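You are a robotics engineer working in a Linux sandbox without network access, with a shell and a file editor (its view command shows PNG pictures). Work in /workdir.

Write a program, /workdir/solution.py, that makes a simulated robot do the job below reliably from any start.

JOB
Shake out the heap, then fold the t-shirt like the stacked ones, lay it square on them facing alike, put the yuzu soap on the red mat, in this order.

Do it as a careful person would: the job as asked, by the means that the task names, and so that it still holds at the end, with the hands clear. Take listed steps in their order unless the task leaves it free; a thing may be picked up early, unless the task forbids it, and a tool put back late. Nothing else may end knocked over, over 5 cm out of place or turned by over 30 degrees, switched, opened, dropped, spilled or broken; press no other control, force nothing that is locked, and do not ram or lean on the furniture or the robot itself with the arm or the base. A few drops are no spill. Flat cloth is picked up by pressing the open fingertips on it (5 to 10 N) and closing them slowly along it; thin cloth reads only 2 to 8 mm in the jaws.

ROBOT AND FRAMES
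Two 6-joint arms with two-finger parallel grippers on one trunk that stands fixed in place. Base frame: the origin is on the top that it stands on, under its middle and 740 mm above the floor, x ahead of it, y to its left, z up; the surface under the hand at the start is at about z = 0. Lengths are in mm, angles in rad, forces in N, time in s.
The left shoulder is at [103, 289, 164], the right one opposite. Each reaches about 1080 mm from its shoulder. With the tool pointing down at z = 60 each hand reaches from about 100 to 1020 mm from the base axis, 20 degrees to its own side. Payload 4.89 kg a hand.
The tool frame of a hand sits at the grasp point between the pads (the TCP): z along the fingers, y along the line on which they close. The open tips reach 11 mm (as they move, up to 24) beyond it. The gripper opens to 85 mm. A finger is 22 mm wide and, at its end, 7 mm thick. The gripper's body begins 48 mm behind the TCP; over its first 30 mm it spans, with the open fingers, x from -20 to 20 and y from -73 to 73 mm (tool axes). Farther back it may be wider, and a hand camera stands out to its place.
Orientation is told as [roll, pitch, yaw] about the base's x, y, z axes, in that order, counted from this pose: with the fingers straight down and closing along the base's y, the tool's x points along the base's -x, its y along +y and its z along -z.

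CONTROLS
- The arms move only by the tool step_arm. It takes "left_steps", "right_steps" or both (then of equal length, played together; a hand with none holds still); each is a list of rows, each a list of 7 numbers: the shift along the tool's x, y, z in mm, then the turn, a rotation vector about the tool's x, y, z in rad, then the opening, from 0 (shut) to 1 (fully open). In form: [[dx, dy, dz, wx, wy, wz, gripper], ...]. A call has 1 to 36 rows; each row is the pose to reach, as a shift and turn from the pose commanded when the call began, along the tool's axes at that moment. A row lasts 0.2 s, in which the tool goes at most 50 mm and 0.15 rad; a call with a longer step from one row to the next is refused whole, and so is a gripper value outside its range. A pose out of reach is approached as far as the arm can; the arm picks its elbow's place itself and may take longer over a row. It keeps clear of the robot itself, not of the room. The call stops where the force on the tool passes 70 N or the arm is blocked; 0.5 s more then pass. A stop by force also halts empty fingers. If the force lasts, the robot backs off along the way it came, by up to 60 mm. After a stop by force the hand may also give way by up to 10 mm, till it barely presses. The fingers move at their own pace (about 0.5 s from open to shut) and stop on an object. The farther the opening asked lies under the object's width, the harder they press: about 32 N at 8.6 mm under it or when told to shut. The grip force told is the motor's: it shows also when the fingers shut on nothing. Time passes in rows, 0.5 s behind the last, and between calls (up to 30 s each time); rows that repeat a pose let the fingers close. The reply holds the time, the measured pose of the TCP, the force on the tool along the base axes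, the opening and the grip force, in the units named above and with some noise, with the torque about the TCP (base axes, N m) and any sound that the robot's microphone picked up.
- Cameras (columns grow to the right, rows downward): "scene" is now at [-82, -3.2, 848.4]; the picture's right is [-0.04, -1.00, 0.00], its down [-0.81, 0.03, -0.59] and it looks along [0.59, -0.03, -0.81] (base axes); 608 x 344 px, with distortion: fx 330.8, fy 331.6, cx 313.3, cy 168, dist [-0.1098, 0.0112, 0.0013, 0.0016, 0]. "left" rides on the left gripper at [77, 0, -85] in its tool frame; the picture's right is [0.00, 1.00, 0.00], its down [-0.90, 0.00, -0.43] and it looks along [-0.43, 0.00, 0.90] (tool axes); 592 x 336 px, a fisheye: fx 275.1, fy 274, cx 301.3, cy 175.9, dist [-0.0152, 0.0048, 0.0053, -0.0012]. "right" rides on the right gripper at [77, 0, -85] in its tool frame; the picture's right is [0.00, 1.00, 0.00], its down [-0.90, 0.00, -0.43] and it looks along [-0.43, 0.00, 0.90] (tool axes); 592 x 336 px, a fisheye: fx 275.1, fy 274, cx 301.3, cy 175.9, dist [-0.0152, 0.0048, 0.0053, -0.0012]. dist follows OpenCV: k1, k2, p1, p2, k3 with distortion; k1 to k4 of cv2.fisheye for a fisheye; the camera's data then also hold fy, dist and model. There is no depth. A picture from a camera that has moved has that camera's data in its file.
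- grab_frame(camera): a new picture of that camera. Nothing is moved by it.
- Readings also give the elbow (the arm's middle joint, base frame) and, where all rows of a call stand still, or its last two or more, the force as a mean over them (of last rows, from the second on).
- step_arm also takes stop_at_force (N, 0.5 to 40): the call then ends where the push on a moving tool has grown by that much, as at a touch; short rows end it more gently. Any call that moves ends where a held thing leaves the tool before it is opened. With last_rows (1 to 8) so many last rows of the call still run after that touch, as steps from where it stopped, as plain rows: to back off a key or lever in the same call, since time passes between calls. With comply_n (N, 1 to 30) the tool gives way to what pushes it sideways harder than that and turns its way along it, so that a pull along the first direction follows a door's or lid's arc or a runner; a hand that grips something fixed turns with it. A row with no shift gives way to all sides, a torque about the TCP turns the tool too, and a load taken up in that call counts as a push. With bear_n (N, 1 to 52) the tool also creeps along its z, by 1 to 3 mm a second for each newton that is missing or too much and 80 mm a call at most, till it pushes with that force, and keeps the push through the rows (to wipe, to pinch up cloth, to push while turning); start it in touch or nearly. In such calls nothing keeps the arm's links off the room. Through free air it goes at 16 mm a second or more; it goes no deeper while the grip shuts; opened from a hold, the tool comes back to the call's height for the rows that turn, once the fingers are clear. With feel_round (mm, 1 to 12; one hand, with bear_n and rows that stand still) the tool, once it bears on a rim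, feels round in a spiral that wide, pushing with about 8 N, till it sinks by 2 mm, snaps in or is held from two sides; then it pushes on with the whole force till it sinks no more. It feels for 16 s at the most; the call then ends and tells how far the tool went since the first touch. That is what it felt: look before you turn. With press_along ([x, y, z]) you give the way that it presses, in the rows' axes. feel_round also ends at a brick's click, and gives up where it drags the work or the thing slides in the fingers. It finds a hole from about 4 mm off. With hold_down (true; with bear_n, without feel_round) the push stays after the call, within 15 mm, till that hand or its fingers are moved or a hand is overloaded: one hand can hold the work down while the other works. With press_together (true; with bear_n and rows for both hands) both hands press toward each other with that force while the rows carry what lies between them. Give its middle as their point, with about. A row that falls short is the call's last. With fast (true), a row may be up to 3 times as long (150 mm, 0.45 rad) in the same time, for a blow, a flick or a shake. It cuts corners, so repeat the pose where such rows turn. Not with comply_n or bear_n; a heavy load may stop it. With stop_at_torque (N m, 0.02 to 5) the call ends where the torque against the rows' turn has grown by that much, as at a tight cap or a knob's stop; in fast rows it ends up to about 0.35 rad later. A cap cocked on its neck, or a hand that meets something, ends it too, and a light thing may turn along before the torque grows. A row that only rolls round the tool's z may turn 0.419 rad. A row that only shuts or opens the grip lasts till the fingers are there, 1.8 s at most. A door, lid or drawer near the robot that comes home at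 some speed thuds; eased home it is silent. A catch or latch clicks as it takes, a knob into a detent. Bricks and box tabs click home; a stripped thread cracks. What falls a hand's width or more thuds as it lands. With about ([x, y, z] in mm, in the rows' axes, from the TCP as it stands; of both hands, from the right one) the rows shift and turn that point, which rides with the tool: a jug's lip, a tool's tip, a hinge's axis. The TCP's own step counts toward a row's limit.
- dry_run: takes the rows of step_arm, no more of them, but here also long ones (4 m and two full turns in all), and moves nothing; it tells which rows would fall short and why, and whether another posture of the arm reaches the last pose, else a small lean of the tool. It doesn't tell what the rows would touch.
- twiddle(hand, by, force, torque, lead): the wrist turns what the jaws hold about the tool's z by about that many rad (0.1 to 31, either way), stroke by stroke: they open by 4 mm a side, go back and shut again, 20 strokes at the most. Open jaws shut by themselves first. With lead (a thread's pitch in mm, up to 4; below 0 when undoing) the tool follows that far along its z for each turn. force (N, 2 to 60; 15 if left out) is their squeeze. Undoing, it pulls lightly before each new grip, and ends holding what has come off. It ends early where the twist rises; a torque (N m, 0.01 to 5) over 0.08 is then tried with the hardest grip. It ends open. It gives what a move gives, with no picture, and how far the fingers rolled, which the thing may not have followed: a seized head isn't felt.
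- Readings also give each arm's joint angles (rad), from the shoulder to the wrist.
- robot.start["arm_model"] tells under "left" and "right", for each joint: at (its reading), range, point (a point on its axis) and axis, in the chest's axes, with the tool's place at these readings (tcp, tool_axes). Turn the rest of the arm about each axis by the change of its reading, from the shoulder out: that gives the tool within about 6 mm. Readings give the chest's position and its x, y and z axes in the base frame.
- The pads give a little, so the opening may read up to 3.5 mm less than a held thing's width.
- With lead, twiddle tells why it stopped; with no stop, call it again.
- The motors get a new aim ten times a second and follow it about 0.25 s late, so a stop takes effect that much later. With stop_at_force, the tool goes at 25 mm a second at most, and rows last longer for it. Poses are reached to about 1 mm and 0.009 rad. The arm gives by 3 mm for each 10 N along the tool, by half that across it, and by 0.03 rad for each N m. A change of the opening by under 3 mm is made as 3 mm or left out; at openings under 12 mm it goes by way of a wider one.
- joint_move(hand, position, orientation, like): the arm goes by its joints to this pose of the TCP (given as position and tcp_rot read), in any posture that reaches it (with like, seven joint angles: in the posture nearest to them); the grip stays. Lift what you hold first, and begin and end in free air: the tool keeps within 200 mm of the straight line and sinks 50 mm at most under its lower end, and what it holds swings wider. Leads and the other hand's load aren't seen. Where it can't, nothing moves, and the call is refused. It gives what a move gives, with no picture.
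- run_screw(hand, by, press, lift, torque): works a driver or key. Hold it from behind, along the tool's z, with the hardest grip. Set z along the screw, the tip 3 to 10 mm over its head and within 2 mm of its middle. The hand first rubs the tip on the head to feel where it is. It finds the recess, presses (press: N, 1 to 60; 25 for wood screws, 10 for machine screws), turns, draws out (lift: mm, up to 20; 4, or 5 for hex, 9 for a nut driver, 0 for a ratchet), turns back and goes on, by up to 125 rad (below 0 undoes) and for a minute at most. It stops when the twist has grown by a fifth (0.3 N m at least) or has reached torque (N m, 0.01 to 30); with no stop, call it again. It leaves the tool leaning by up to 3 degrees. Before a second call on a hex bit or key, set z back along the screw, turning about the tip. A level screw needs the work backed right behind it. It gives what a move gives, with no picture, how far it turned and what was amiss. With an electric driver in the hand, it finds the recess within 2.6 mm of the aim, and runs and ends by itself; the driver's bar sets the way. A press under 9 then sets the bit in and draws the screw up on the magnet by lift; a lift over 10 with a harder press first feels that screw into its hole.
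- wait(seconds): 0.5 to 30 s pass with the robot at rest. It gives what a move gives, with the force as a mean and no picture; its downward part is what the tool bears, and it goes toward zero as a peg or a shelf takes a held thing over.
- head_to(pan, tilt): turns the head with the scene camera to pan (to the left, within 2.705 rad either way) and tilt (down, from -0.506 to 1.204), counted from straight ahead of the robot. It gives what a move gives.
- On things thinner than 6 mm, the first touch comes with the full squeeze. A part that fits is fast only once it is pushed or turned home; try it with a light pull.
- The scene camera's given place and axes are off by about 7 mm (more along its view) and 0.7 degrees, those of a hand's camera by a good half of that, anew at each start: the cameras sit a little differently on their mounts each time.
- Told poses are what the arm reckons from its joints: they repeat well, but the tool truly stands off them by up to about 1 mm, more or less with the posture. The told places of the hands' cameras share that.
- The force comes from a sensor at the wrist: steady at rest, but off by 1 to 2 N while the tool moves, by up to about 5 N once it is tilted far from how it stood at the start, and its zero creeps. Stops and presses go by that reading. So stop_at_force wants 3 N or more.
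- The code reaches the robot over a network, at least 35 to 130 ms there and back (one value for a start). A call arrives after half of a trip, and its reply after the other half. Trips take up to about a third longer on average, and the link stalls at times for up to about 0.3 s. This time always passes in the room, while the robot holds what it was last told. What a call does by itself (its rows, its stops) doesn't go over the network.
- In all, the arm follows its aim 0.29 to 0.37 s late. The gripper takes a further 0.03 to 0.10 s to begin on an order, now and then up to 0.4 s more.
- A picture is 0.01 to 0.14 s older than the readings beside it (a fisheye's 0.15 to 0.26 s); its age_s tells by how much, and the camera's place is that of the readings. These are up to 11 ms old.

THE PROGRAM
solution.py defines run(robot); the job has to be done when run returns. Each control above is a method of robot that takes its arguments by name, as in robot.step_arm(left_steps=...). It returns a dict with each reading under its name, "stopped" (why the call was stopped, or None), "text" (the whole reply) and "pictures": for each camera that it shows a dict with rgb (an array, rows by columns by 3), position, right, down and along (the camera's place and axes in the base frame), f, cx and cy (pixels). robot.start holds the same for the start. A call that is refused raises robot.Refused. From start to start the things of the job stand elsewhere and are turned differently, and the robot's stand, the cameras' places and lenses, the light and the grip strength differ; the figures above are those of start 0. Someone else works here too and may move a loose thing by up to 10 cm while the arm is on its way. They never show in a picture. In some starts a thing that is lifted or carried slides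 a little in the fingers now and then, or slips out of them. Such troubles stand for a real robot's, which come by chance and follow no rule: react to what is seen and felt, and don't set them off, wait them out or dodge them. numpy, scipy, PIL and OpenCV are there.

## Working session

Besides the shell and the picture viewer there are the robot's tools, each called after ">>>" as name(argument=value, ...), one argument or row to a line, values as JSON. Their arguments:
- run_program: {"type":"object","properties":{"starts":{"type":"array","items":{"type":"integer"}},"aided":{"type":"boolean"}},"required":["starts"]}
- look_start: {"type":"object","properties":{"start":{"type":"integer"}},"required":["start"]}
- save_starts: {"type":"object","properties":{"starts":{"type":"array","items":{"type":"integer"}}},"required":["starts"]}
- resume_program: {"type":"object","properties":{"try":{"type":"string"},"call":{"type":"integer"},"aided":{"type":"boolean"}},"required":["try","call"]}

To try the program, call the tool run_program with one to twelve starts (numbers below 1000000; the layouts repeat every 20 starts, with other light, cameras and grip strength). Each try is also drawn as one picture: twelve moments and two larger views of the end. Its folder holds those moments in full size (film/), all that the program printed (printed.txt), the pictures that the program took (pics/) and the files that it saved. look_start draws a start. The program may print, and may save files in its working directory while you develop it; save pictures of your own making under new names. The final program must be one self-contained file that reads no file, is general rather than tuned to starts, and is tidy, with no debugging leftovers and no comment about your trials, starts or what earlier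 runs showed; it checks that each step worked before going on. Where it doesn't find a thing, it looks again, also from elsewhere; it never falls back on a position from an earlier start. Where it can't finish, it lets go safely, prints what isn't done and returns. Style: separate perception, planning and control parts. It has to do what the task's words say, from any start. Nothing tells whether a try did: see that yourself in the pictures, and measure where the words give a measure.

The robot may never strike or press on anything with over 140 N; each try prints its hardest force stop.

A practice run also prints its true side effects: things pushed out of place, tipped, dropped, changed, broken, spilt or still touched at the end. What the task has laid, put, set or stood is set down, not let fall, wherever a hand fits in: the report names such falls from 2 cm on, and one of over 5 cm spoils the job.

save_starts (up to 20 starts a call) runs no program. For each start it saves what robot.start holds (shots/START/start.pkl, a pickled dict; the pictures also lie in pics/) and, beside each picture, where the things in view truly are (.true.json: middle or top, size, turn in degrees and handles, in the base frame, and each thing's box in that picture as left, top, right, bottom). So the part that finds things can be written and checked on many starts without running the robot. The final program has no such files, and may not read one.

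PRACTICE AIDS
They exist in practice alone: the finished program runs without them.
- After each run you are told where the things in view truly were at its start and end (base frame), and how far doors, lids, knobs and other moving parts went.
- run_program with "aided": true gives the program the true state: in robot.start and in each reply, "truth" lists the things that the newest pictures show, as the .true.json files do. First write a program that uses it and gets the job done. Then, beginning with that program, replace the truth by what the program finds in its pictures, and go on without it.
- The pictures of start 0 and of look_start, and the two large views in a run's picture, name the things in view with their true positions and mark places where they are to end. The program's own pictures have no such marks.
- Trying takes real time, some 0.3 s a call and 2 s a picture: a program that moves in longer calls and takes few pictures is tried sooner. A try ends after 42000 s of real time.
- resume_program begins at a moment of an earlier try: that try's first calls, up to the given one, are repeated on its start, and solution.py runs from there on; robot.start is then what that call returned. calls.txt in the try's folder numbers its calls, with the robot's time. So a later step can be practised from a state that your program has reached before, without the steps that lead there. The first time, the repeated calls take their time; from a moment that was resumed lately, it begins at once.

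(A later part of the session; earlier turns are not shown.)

```bash
cd /workdir; ls; ls dev dev/src; wc -l dev/src/*.py dev/*.py
```

```text
__pycache__
dev
pics
runs
shots
solution.py
start0
dev:
a.png
b.png
build_exp.sh
caps.py
e.py
kin.py
ld.py
lib0.py
m0.txt
m1.txt
mock.py
mockout
mont.py
pv.py
src
t.py

dev/src:
a_base.py
b_see.py
c_control.py
x_exp.py
  112 dev/src/a_base.py
   46 dev/src/b_see.py
  108 dev/src/c_control.py
  190 dev/src/x_exp.py
   34 dev/caps.py
   45 dev/e.py
   36 dev/kin.py
    5 dev/ld.py
  105 dev/lib0.py
  197 dev/mock.py
   15 dev/mont.py
   23 dev/pv.py
   13 dev/t.py
  929 total
```

```bash
cd /workdir/dev; cat src/a_base.py src/b_see.py src/c_control.py
```

```text
from collections import namedtuple

import cv2
import numpy as np
from scipy import ndimage, optimize
from scipy.spatial import cKDTree
from scipy.spatial.transform import Rotation

LEFT, RIGHT = HANDS = ("left", "right")
OTHER = {LEFT: RIGHT, RIGHT: LEFT}
SIDE = {LEFT: 1.0, RIGHT: -1.0}


class Failed(Exception):
    """A step could not be done; the message says which."""


# ---------------------------------------------------------------- geometry

def vec(*values):
    return np.array(values, float)


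def norm(v):
    return np.linalg.norm(v, axis=-1)


def unit(v):
    return np.asarray(v, float) / max(norm(v), 1e-9)


def heading(angle):
    return vec(np.cos(angle), np.sin(angle))


def angle_of(v):
    return float(np.arctan2(v[1], v[0]))


def left_of(v):
    return vec(-v[1], v[0])


def wrap(angle, period=2 * np.pi):
    return (angle + period / 2) % period - period / 2


def at(xy, z):
    return vec(xy[0], xy[1], z)


def tool_axes(yaw=0.0, lean=(0.0, 0.0)):
    """Tool pointing down, turned by yaw, its tips then swung toward lean by that many rad."""
    upright = Rotation.from_euler("z", yaw).as_matrix() @ np.diag([-1.0, 1.0, -1.0])
    return Rotation.from_rotvec([lean[1], -lean[0], 0.0]).as_matrix() @ upright


def tip_reach(opening):
    """How far the fingertips reach beyond the TCP at this opening."""
    return np.sqrt(57.15 ** 2 - (opening / 2 - 5) ** 2) - 33.0


class Grid:
    """Square cells on the table; array axes are the base's x and y."""

    def __init__(self, low, high, cell):
        self.low, self.cell = np.asarray(low, float), cell
        axes = [np.arange(a, b, cell) for a, b in zip(self.low, high)]
        self.points = np.stack(np.meshgrid(*axes, indexing="ij"), -1)
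        self.shape = self.points.shape[:2]

    def sample(self, image, points):
        index = (np.asarray(points, float) - self.low) / self.cell
        flat = index.reshape(-1, 2).T
        values = ndimage.map_coordinates(image.astype(np.float32), flat, order=1, mode="nearest")
        return values.reshape(index.shape[:-1])

    def fill(self, polygon):
        mask = np.zeros(self.shape, np.uint8)
        index = (np.asarray(polygon) - self.low)[:, ::-1] / self.cell
        cv2.fillPoly(mask, [np.round(index * 8).astype(np.int32)], 1, shift=3)
        return mask > 0

    def outline(self, mask):
        """The outer edge of a region as points, counter-clockwise."""
        found, _ = cv2.findContours(mask.astype(np.uint8), cv2.RETR_EXTERNAL, cv2.CHAIN_APPROX_NONE)
        points = max(found, key=len)[:, 0, ::-1] * self.cell + self.low
        return points if cv2.contourArea(points.astype(np.float32), True) > 0 else points[::-1]

    def area(self, mask):
        return float(mask.sum()) * self.cell ** 2


def project(picture, points):
    """Pixels at which base-frame points show in a picture; far outside it where they can't."""
    offset = np.asarray(points, float) - picture["position"]
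    x, y, z = (offset @ np.asarray(picture[axis]) for axis in ("right", "down", "along"))
    k = picture["dist"]
    if picture["model"] == "fisheye":
        radius = np.hypot(x, y) + 1e-9
        slant = np.arctan2(radius, z)
        scale = slant * np.polyval([k[3], k[2], k[1], k[0], 1.0], slant ** 2) / radius
        u, v, inside = x * scale, y * scale, slant < 1.05
    else:
        x, y = x / np.maximum(z, 1e-3), y / np.maximum(z, 1e-3)
        r2 = x * x + y * y
        scale = np.polyval([k[4], k[1], k[0], 1.0], r2)
        u = x * scale + 2 * k[2] * x * y + k[3] * (r2 + 2 * x * x)
        v = y * scale + 2 * k[3] * x * y + k[2] * (r2 + 2 * y * y)
        inside = r2 < 2.6
    pixels = np.stack([picture["cx"] + picture["f"] * u, picture["cy"] + picture["fy"] * v], -1)
    return np.where(inside[..., None], pixels, -1000.0)


# -------------------------------------------------------------- perception

TABLE = Grid((90, -700), (830, 620), 2.5)


def plan_view(picture, grid, z=0.0):
    """The picture as seen from straight above at height z, and where it is valid."""
    points = np.dstack([grid.points, np.full(grid.shape, float(z))])
    pixels = project(picture, points).astype(np.float32)
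    rows, columns = picture["rgb"].shape[:2]
    valid = ((pixels > 1) & (pixels < (columns - 2, rows - 2))).all(-1)
    image = cv2.remap(np.ascontiguousarray(picture["rgb"]), pixels[..., 0], pixels[..., 1], cv2.INTER_LINEAR)
    return image.astype(np.float32), valid


def hidden_by(chains, picture, grid, z=0.0, radius=68.0):
    """The cells that chains of thick links hide from a camera."""
    eye = np.asarray(picture["position"])
    rays = np.dstack([grid.points, np.full(grid.shape, float(z))])[::2, ::2] - eye
    rays /= norm(rays)[..., None]
    hidden = np.zeros(rays.shape[:2], bool)
    for chain in chains:
        for start, end in zip(chain, chain[1:]):
            for centre in np.linspace(start, end, 2 + int(norm(end - start) / 50)) - eye:
                hidden |= rays @ centre > np.sqrt(max(centre @ centre - radius ** 2, 0))
    return np.kron(hidden, np.ones((2, 2), bool))[:grid.shape[0], :grid.shape[1]]


def blueness(image):
    smooth = cv2.GaussianBlur(image, (0, 0), 0.8) + 6.0
    return np.log(smooth[..., 2] / smooth[..., 0])


def regions(mask, least=1):
    labels, count = ndimage.label(mask)
    sizes = np.bincount(labels.ravel(), minlength=count + 1)
    return [labels == i for i in np.argsort(-sizes[1:]) + 1 if sizes[i] >= least]


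def cloth_mask(image, valid):
    blue = blueness(image)
    wood = np.median(blue[valid & (blue < -0.25)])
    mask = ndimage.binary_opening(valid & (blue > wood + 0.48), iterations=2)
    return ndimage.binary_fill_holes(mask)


# ----------------------------------------------------------------- control

Goal = namedtuple("Goal", "position axes opening", defaults=(None, None, None))
Leg = namedtuple("Leg", "goals pace rows", defaults=(45.0, 1))

SLOW, STEADY, BRISK, QUICK = 12.0, 45.0, 70.0, 110.0     # mm a row
FULL_OPENING = 85.0
MOST_ROWS = 36


def rest(rows=2):
    return Leg({}, rows=rows)


class Arms:
    """Moves both hands through base-frame goals and keeps the newest readings."""

    def __init__(self, robot):
        self.robot = robot
        self.reading = robot.start
        self.aim = {h: Goal(self.position(h), self.axes(h), min(self.opening(h), FULL_OPENING)) for h in HANDS}

    def position(self, hand):
        return vec(*self.reading[hand + "_position"])

    def axes(self, hand):
        return Rotation.from_euler("xyz", self.reading[hand + "_tcp_rot"]).as_matrix() @ tool_axes()

    def opening(self, hand):
        return float(self.reading[hand + "_gripper_width"])

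    def force(self, hand):
        return vec(*self.reading[hand + "_ft_force"])

    def links(self, hand):
        """Points along an arm, from its foot to the TCP, as chains of straight links."""
        model = self.robot.start["arm_model"][hand]
        turn, shift = np.eye(3), vec(*self.reading["chest position"])
        points, axes = [], []
        for point, axis, zero, now in zip(model["point"], model["axis"], model["at"], self.reading[hand + "_joint angles"]):
            points.append(turn @ point + shift)
            axes.append(turn @ axis)
            step = Rotation.from_rotvec(axes[-1] * (now - zero)).as_matrix()
            turn, shift = step @ turn, step @ (shift - points[-1]) + points[-1]
        foot, shoulder, _, elbow, wrist, knuckle, flange = points
        inward = shoulder - foot
        return [at(foot, 0), foot, foot + 1.15 * inward, shoulder, elbow + inward, elbow, wrist, knuckle,
                self.position(hand) - 242 * self.axes(hand)[:, 2], self.position(hand)]

    def picture(self, camera):
        return self.robot.grab_frame(camera=camera)["pictures"][camera]

    def turn_head(self, pan, tilt):
        self.reading = self.robot.head_to(pan=float(pan), tilt=float(tilt))

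    def _path(self, legs):
        """The goals of all rows, for the hands that the legs name."""
        now = {h: self.aim[h] for h in HANDS if any(h in leg.goals for leg in legs)} or dict(self.aim)
        path = []
        for leg in legs:
            end = {h: Goal(*(old if new is None else new for old, new in zip(now[h], leg.goals.get(h, Goal()))))
                   for h in now}
            turns = {h: Rotation.from_matrix(now[h].axes.T @ end[h].axes).as_rotvec() for h in now}
            need = max(max(norm(end[h].position - now[h].position), 330 * norm(turns[h])) for h in now)
            count = max(leg.rows, int(np.ceil(need / leg.pace)))
            for share in np.arange(1, count + 1) / count:
                path.append({h: Goal(now[h].position + share * (end[h].position - now[h].position),
                                     now[h].axes @ Rotation.from_rotvec(share * turns[h]).as_matrix(),
                                     now[h].opening + share * (end[h].opening - now[h].opening)) for h in now})
            now = end
        return path

    def _rows(self, path):
        steps = {}
        for hand in path[0]:
            origin, axes, _ = self.aim[hand]
            steps[hand + "_steps"] = [
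                [*(axes.T @ (goal.position - origin)).tolist(),
                 *Rotation.from_matrix(axes.T @ goal.axes).as_rotvec().tolist(),
                 float(np.clip(goal.opening / FULL_OPENING, 0, 1))] for goal in (row[hand] for row in path)]
        return steps

    def can_reach(self, *legs):
        """Whether the arms could follow these legs, by a dry run."""
        path = self._path([leg._replace(pace=1e6, rows=1) for leg in legs])
        return "fall short" not in self.robot.dry_run(**self._rows(path))["text"]

    def move(self, *legs, **options):
        """Follow the legs. Tells whether the hands arrived without a stop."""
        path = self._path(legs)
        fast = {"fast": True} if max(leg.pace for leg in legs) > STEADY else {}
        calls = int(np.ceil(len(path) / MOST_ROWS))
        for index in np.array_split(np.arange(len(path)), calls):
            part = path[index[0]:index[-1] + 1]
            self.reading = self.robot.step_arm(**self._rows(part), **fast, **options)
            arrived = not self.reading["stopped"]
            for hand, goal in part[-1].items():
                missed = norm(self.position(hand) - goal.position) > 25 or "short" in self.reading["text"].split("time_s")[0]
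                still = len(part) > 1 and norm(goal.position - part[-2][hand].position) < 1
                arrived = arrived and not missed
                if missed or self.reading["stopped"] or "bear_n" in options or (still and norm(self.force(hand)) < 3):
                    goal = Goal(self.position(hand), self.axes(hand), goal.opening)
                self.aim[hand] = goal
            if not arrived:
                return False
        return True
```

```bash
cd /workdir/dev; cat src/x_exp.py; cat build_exp.sh
```

```text
import pickle, time
STARTS=%STARTS%
Pinch=namedtuple('Pinch','anchor outward opening yaw')
class X:
    def __init__(s,robot):
        s.robot=robot; s.arms=Arms(robot); s.n=0; s.f=open('log.txt','w'); s.t0=time.time()
        p=vec(*robot.start['left_position'],*robot.start['right_position']); s.idx=int(np.argmin([norm(p-q) for q in np.array(STARTS)]))
        s.T={t['name']:t for t in robot.start['truth']}; s.bear=s.idx%2==1
        for name in('step_arm','dry_run','grab_frame'):
            def wrapf(name=name,f=getattr(robot,name)):
                def g(**k):
                    r=f(**k)
                    for t in r.get('truth') or []: s.T[t['name']]=t
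                    if name=='step_arm': s.log(f"  t={r['time_s']} real={time.time()-s.t0:.0f}",*[f"{h[0]}:{np.round(r[h+'_position'])} F{np.round(r[h+'_ft_force'])} w{r[h+'_gripper_width']}" for h in HANDS],str(r['stopped'] or '')[:90],r['text'].split('time_s')[0][:200], [l for l in r['text'].split('\n') if 'sound' in l or 'short' in l])
                    if name=='dry_run' and 'short' in r['text']: s.log('  dry',r['text'][:150])
                    return r
                return g
            setattr(s,'_'+name,wrapf())
        class P:pass
        P=P();P.start=robot.start;P.step_arm=s._step_arm;P.dry_run=s._dry_run;P.grab_frame=s._grab_frame;P.head_to=robot.head_to;s.arms.robot=P
    def log(s,*a): print(*a,file=s.f,flush=True)
    def pic(s,cam,tag,extra=None):
        p=s.arms.picture(cam); s.n+=1
        pickle.dump(dict(pic=p,truth=dict(s.T),reading={k:v for k,v in s.arms.reading.items() if k not in('pictures','text')},links=[s.arms.links(h) for h in HANDS],extra=extra),open(f'd{s.n:03d}_{tag}_{cam}.pkl','wb'))
        return p
    def K(s):
        t=s.T['blue t-shirt']; return np.array(t['own_corners']+[t['neck']],float)[:,:2]
    def scene(s,tag):
        p=s.pic('scene',tag); im,ok=plan_view(p,TABLE,5)
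        ok&=~hidden_by([s.arms.links(h) for h in HANDS],p,TABLE)&~s.tray
        t=s.T['blue t-shirt']; s.log(tag,'open',t['lies_open'],t['own_corners'],t['neck'])
        r=regions(cloth_mask(im,ok),200); return r[0] if r else None
    def near(s,hand,xy,tag):
        p=s.pic(hand,tag,xy); g=Grid(xy-110,xy+110,1.5); im,ok=plan_view(p,g,5)
        r=regions(cloth_mask(im,ok&(TABLE.sample(s.tray,g.points)<.5)),100); return g,(r[0] if r else None)
def yaw_for(hand,u): 
    c=-SIDE[hand]*np.pi/4
    return wrap(angle_of(u)-np.pi/2-c,np.pi)+c
def tip(grid,mask,u,depth):
    P=grid.points[mask]; d=P@u; e=P[d>d.max()-4]; e=e[len(e)//2]
    w=unit(e-P[norm(P-e)<50].mean(0)); return e-w*depth,w
SURVEY={LEFT:Goal(vec(400,340,420),tool_axes(),30.),RIGHT:Goal(vec(400,-130,420),tool_axes(),30.)}
def hover(x,P,extra={}):
    return x.arms.move(Leg({**{h:Goal(at(p.anchor+p.outward*p.opening/2,110),tool_axes(p.yaw),p.opening) for h,p in P.items()},**extra},BRISK),rest(2))
def pinch(x,P,floor=2.,lean=0.):
    A=x.arms
    def goal(p,w,dz): return Goal(at(p.anchor+p.outward*(w/2+1),tip_reach(w)+dz),tool_axes(p.yaw,-p.outward*lean),w)
    A.move(Leg({h:goal(p,p.opening,floor+22) for h,p in P.items()}),Leg({h:goal(p,p.opening,floor+(2 if x.bear else -2.5)) for h,p in P.items()},SLOW))
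    legs=[Leg({h:goal(p,p.opening*f,floor+(2 if x.bear else -2.5)) for h,p in P.items()}) for f in np.linspace(1,0,8)[1:]]
    if x.bear: A.move(rest(2),*legs,bear_n=7)
    else: A.move(*legs)
def pick_tip(x,hand,mask,u,tag):
    a,w=tip(TABLE,mask,u,30); hover(x,{hand:Pinch(a,w,46.,yaw_for(hand,w))})
    g,m=x.near(hand,a,tag)
    if m is not None and (m&(norm(g.points-a)<70)).sum()>100: a,w=tip(g,m&(norm(g.points-a)<70),w,32)
    pinch(x,{hand:Pinch(a,w,46.,yaw_for(hand,w))})
def trail(x,hand):
    A=x.arms; s=SIDE[hand]; o=OTHER[hand]; top=vec(430,100-s*220,700); p=A.position(hand)
    A.move(Leg({hand:Goal(at(p,140)),o:Goal(opening=40.)},BRISK,2),Leg({hand:Goal(at((p+top)/2,420),tool_axes(0,(0,-s*.6))),o:Goal(vec(380,s*-1*(330 if s>0 else 610),300),tool_axes())},BRISK),Leg({hand:Goal(top,tool_axes(0,(0,-s*1.1)))},BRISK),
        *[Leg({hand:Goal(top+vec(d,0,-abs(d)))},QUICK) for d in(50,-50,50,0)],rest(1),
        Leg({hand:Goal(vec(430,430,140) if s>0 else vec(430,-170,190),tool_axes(0,(0,-s*.5))),o:Goal(SURVEY[o].position+vec(0,-s*20,0))},60.),rest(1))
def formation(centre,d,width,z,yaws,lean):
    n=left_of(d)*np.sign(d[0]); th=angle_of(d*np.sign(d[0]))
    return {h:Goal(at(centre+n*SIDE[h]*width/2,z),tool_axes(yaws[h]+th,-d*lean)) for h in HANDS}
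def hang_and_lay(x,width,length,d,end,tag,keep_yaw=True):
    A=x.arms; pl,pr=A.position(LEFT),A.position(RIGHT); th=angle_of((pl-pr)[:2])-np.pi/2
    yaws={h:(angle_of(-A.axes(h)[:2,0])-th if keep_yaw else 0.) for h in HANDS}
    z=min(length+50,520); c=vec(430,110); e=vec(1,0); width=min(width,max(norm(pl-pr)-12,200))
    A.move(Leg({h:Goal(A.position(h)+vec(0,0,70)) for h in HANDS},BRISK),Leg(formation(c,e,width,z,yaws,0),BRISK),rest(1))
    A.move(Leg(formation(c,e,min(width+340,640),z,yaws,0)),stop_at_force=3)
    width=norm(A.position(LEFT)-A.position(RIGHT)); x.log(tag,'taut',width); width-=9
    A.move(Leg(formation(c,e,width,z,yaws,0)),*[Leg(formation(c+e*k,e,width,z-abs(k)/2,yaws,0),QUICK) for k in(50,-50,50,0)],rest(1))
    x.pic('scene',tag+'_hang')
    start=end-d*(length+30); back=d[0]<0
    A.move(Leg(formation(start,d,width,length+45,yaws,.9 if back else .3),BRISK),rest(2),Leg(formation(end-d*30,d,width,48,yaws,.45),40.),Leg(formation(end,d,width-6,38,yaws,.45),20.),rest(1))
    x.pic('scene',tag+'_laid')
    A.move(Leg({h:Goal(opening=34.) for h in HANDS}),Leg({h:Goal(A.position(h)+at(d*30,35)) for h in HANDS},25.),Leg({h:Goal(A.position(h)+at(d*10,120),tool_axes(yaws[h])) for h in HANDS},BRISK),Leg(SURVEY,QUICK),rest(2))
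    x.pic(LEFT,tag+'_survey');x.pic(RIGHT,tag+'_survey')
    return x.scene(tag+'_survey')
def by_y(a,b): return {LEFT:a,RIGHT:b} if a.anchor[1]>b.anchor[1] else {LEFT:b,RIGHT:a}
def with_yaw(P): return {h:p._replace(yaw=yaw_for(h,p.outward)) for h,p in P.items()}
def choose(x,a,b,ends):
    """assignment and yaw by dry run"""
    opts=[]
    for k,(l,r) in enumerate((((a,ends[0]),(b,ends[1])),((b,ends[1]),(a,ends[0])))):
        for fl in(0,1):
            for fr in(0,1):
                P=with_yaw({LEFT:l[0],RIGHT:r[0]}); P={h:p._replace(yaw=wrap(p.yaw+np.pi*f)) for (h,p),f in zip(P.items(),(fl,fr))}
                cost=(r[0].anchor[1]+r[1][1]-l[0].anchor[1]-l[1][1])/200+fl+fr+sum(3*(norm(q[0].anchor-(60,420*sg))<300) for q,sg in((l,1),(r,-1)))
                opts.append((cost,P,{LEFT:l[1],RIGHT:r[1]}))
    opts.sort(key=lambda t:t[0])
    for c,P,E in opts:
        if x.arms.can_reach(Leg({h:Goal(at(p.anchor+p.outward*25,170),tool_axes(p.yaw)) for h,p in P.items()}),Leg({h:Goal(at(p.anchor+p.outward*25,25)) for h,p in P.items()}),Leg({h:Goal(at(E[h],45),tool_axes(p.yaw,p.outward*.45)) for h,p in P.items()})): return P,E
    x.log('NO OPTION'); return opts[0][1:]
def fold(x,a,b,centre,u,tag,top,floor=2.):
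    ends=[p.anchor-2*((p.anchor-centre)@u)*u for p in(a,b)]
    P,E=choose(x,a,b,ends); A=x.arms
    A.move(Leg({h:Goal(at(p.anchor+p.outward*p.opening/2,170),tool_axes(p.yaw)) for h,p in P.items()},QUICK))
    hover(x,P); [x.pic(h,tag+'_hover') for h in HANDS]; pinch(x,P,floor); [x.pic(h,tag+'_held') for h in HANDS]
    legs=[]
    for t in np.linspace(0,1,12 if top>15 else 9)[1:]:
        g={}
        for h,p in P.items():
            r=norm(E[h]-p.anchor)/2; th=np.pi*t
            g[h]=Goal(at(p.anchor-u*r*(1-np.cos(th)),26+top*t+.78*r*np.sin(th)),tool_axes(p.yaw,u*.5*t))
        legs.append(Leg(g))
    A.move(*legs,rest(1)); x.pic('scene',tag+'_over')
    A.move(Leg({h:Goal(A.position(h)+vec(0,0,4),opening=28.) for h in HANDS},rows=2),Leg({h:Goal(A.position(h)+at(-u*35,25)) for h in HANDS},20.),Leg({h:Goal(A.position(h)+at(-u*35,130)) for h in HANDS},BRISK),Leg(SURVEY,QUICK),rest(2))
    x.pic(LEFT,tag+'_survey');x.pic(RIGHT,tag+'_survey')
    return x.scene(tag+'_survey')
def run(robot):
    x=X(robot); A=x.arms; x.log('idx',x.idx)
    A.turn_head(0.08,1.03)
    mat=x.T['red mat']; mu=heading(np.radians(mat['yaw'])); ma=left_of(mu); M=vec(*mat['top'][:2]); S=M-178*mu
    x.tray=TABLE.fill([M-123*mu+i*195*mu+j*170*ma for i,j in((1,1),(1,-1),(-1,-1),(-1,1))])
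    soap=lambda:(vec(*x.T['yuzu soap']['centre'][:2]),wrap(np.radians(x.T['yuzu soap']['yaw'])+np.pi/4,np.pi)-np.pi/4)
    p,yw=soap()
    A.move(Leg({LEFT:Goal(at(p,300),tool_axes(yw),70.),RIGHT:Goal(at(S-(0,0),300),tool_axes(),85.)},BRISK),Leg({LEFT:Goal(at(p,130))}),rest(2))
    x.pic(LEFT,'soap');x.pic(RIGHT,'stack');p,yw=soap()
    A.move(Leg({LEFT:Goal(at(p,90),tool_axes(yw)),RIGHT:Goal(vec(400,-330,380))}),Leg({LEFT:Goal(at(p,27))},25.),rest(1));x.pic(LEFT,'soaplow')
    A.move(Leg({LEFT:Goal(opening=33.)}),rest(2))
    A.move(Leg({LEFT:Goal(at(p,70))}),Leg({LEFT:Goal(vec(400,400,70))}),Leg({LEFT:Goal(vec(330,330,190))}),Leg({LEFT:Goal(vec(190,0,190),tool_axes(-1.2))}),Leg({LEFT:Goal(vec(140,-90,60))}),Leg({LEFT:Goal(vec(140,-90,28))},SLOW),rest(1))
    x.pic(LEFT,'soapset')
    A.move(Leg({LEFT:Goal(opening=60.)}),rest(1),Leg({LEFT:Goal(vec(140,-90,110))}),Leg({LEFT:Goal(vec(250,50,300))},BRISK),Leg({LEFT:SURVEY[LEFT]},BRISK),rest(2))
    def diagonal(m,tag):
        good=0; P=TABLE.points[m]; c=P.mean(0); Q=P[P[:,1]>c[1]-20]
        pick_tip(x,LEFT,m,unit(Q[norm(Q-c).argmax()]-c),tag+'heap'); hand=LEFT
        for k in range(6):
            trail(x,hand); m=x.scene(f'{tag}trail{k}'); o=OTHER[hand]; x.pic(o,f'{tag}trail{k}'); u=vec(0,-SIDE[hand])
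            if m is not None: m=m&(abs(TABLE.points[...,0]-430)<250)
            if A.opening(hand)<1.5 or m is None or not m.any() or norm(tip(TABLE,m,u,30)[0]-A.position(hand)[:2])<190:
                x.log('SHORT HANG',A.opening(hand))
                A.move(Leg({o:Goal(vec(380,SIDE[o]*450,380))},BRISK),Leg({hand:Goal(vec(430,150,70),tool_axes())}),Leg({hand:Goal(vec(430,150,80),opening=50.)},rows=2),Leg({hand:Goal(vec(430,150,220))},BRISK),Leg(SURVEY,BRISK),rest(2))
                m=x.scene(f'{tag}drop{k}'); hand=LEFT; P=TABLE.points[m]; c=P.mean(0); Q=P[P[:,1]>c[1]-20]; good=0
                pick_tip(x,LEFT,m,unit(Q[norm(Q-c).argmax()]-c),f'{tag}again{k}'); continue
            pick_tip(x,o,m,u,f'{tag}tip{k}'); good+=1
            gap=A.position(LEFT)-A.position(RIGHT); x.log('gap',norm(gap))
            if A.opening(o)<1.5: x.log('MISSED'); good-=1; continue
            if good>=2 and norm(gap)>345 or good>=3: break
            hand=o
        return hang_and_lay(x,560,340,vec(1,0),vec(655,140),tag+'diag',False)
    m=diagonal(x.scene('heap'),'a'); last='diag'
    w,inset=[(50.,36.),(40.,44.),(44.,28.)][x.idx%3]
    def exposed(K,m):
        O=TABLE.outline(m); return [min(norm(O-k))<28 for k in K]
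    def corner(k,m):
        P=TABLE.points[m]; e=P[norm(P-k).argmin()]; u=unit(e-P[norm(P-e)<55].mean(0)); return Pinch(k-u*34,u,46.,0)
    for c in range(4):
        K=x.K(); e=exposed(K,m); x.log('exposed',e); hem=norm(K[0]-K[1]); span=norm(K[2]-K[3])
        a=unit(K[4]-(K[0]+K[1])/2); up=left_of(K[1]-K[0])@a>0
        if last=='hem' and hem>300 and not up and (span>470 or c>=2): break
        if e[0] and e[1] and hem>230 and (last!='hem' or up or span<300): mode='hem'
        elif span>260 and last!='sleeves': mode='sleeves'
        elif hem>200: mode='hem'
        elif c<2: m=diagonal(m,f'b{c}'); last='diag'; continue
        else: return
        x.log('cycle',c,mode,hem,span,up); hemflat=hem>300
        if mode=='hem':
            if hemflat:
                n=unit(K[1]-K[0]); a=left_of(n)*np.sign(left_of(n)@(TABLE.points[m].mean(0)-K[0]))
                p,q=Pinch(K[0]+n*16+a*inset,-a,w,0),Pinch(K[1]-n*16+a*inset,-a,w,0)
            else: p,q=corner(K[0],m),corner(K[1],m)
            width,length=300,450
        else: p,q=corner(K[3],m),corner(K[2],m); width,length=430,370
        P=with_yaw(by_y(p,q)); left0=p.anchor[1]>q.anchor[1]
        hover(x,P); [x.pic(h,f'c{c}{mode}_hover') for h in HANDS]; pinch(x,P); [x.pic(h,f'c{c}{mode}_held') for h in HANDS]
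        d,end=(heading(.2),vec(640,130)) if mode=='sleeves' else (heading(-.26),vec(665,52)) if left0 else (-heading(.26),vec(262,44))
        m=hang_and_lay(x,width,length,d,end,f'c{c}{mode}',mode=='hem' and hemflat); last=mode
    if last!='hem': return
    K=x.K(); H=(K[0]+K[1])/2; a=unit(K[4]-H); n=left_of(a); L=norm(K[4]-H)+13; C=H+a*L/2
    if x.T['blue t-shirt']['lies_open'] and x.T['blue t-shirt']['lies_open']<.7: return
    for first,s in enumerate((1,-1) if n[1]>0 else (-1,1)):
        K=x.K(); hem=K[:2][np.argmax(K[:2]@n*s)]; sl=K[2:4][np.argmax(K[2:4]@n*s)]
        m=fold(x,Pinch(hem+a*25-s*n*26,s*n,44.,0),Pinch(sl-a*30-s*n*42,s*n,44.,0),C+s*n*106,s*n,f'side{first}',10+3*first)
    K=x.K(); N=K[4]; H=H+a*((K[0]+K[1])/2-H)@a*0 if False else H
    top=(N-C)@a+13; mid=C+a*(top-L/2)/2
    m=fold(x,Pinch(C+a*(top-48)+n*84,a,60.,0),Pinch(C+a*(top-48)-n*84,a,60.,0),mid,a,'half',24,4.)
    P=TABLE.points[m]; core=P[abs((P-C)@n)<60]; edge=C+a*np.percentile((core-C)@a,99.5)+n*np.mean(np.percentile((P-C)@n,[1,99]))
    turn=wrap(angle_of(ma)-angle_of(-a)); y0=angle_of(a)-np.pi/2
    y0,turn=min(((wrap(y0+k*np.pi),turn+j*2*np.pi) for k in(0,1) for j in(-1,0,1)),key=lambda t:max(abs(t[0]-.7),abs(t[0]+t[1]-.3)))
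    p=Pinch(edge-a*45,a,70.,y0); hover(x,{RIGHT:p},{LEFT:Goal(vec(400,450,420))}); x.pic(RIGHT,'packet_hover'); pinch(x,{RIGHT:p},5.,.1); x.pic(RIGHT,'packet_held')
    far=S+ma*135; r=205
    legs=[Leg({RIGHT:Goal(at(p.anchor-a*r*(1-np.cos(t))*.8,30+r*np.sin(t)),tool_axes(y0))}) for t in(.4,.8,1.2,1.57)]
    A.move(*legs,Leg({RIGHT:Goal(at(p.anchor-a*r*.8,330))})); x.pic('scene','packet_up')
    A.move(Leg({RIGHT:Goal(at((p.anchor-a*r*.8+far)/2,330),tool_axes(y0+turn/2))},BRISK),Leg({RIGHT:Goal(at(far,330),tool_axes(y0+turn))},BRISK),rest(3)); x.pic('scene','packet_over')
    end=S-ma*(122-45)
    A.move(Leg({RIGHT:Goal(at(far,290))},30.),Leg({RIGHT:Goal(at(end+ma*25,100),tool_axes(y0+turn,ma*.5))},30.),Leg({RIGHT:Goal(at(end,86))},SLOW),rest(1)); x.pic('scene','packet_down')
    A.move(Leg({RIGHT:Goal(at(end,92),opening=45.)},rows=2),Leg({RIGHT:Goal(at(end-ma*45,120))},20.),Leg({RIGHT:Goal(at(end-ma*20,220))}),Leg({RIGHT:Goal(at(S,280),tool_axes(angle_of(ma)),85.)},BRISK),rest(2))
    x.pic(RIGHT,'final'); x.pic('scene','final'); x.log(x.T)
cd /workdir
python3 - "$@" <<'P'
import pickle,sys
S=[]
for i in range(20):
    s=pickle.load(open(f'shots/{i}/start.pkl','rb'));S.append(s['left_position']+s['right_position'])
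t=''.join(open('dev/src/'+f+'.py').read() for f in sys.argv[1:])
open('solution.py','w').write(t.replace('%STARTS%',str(S)))
P
```

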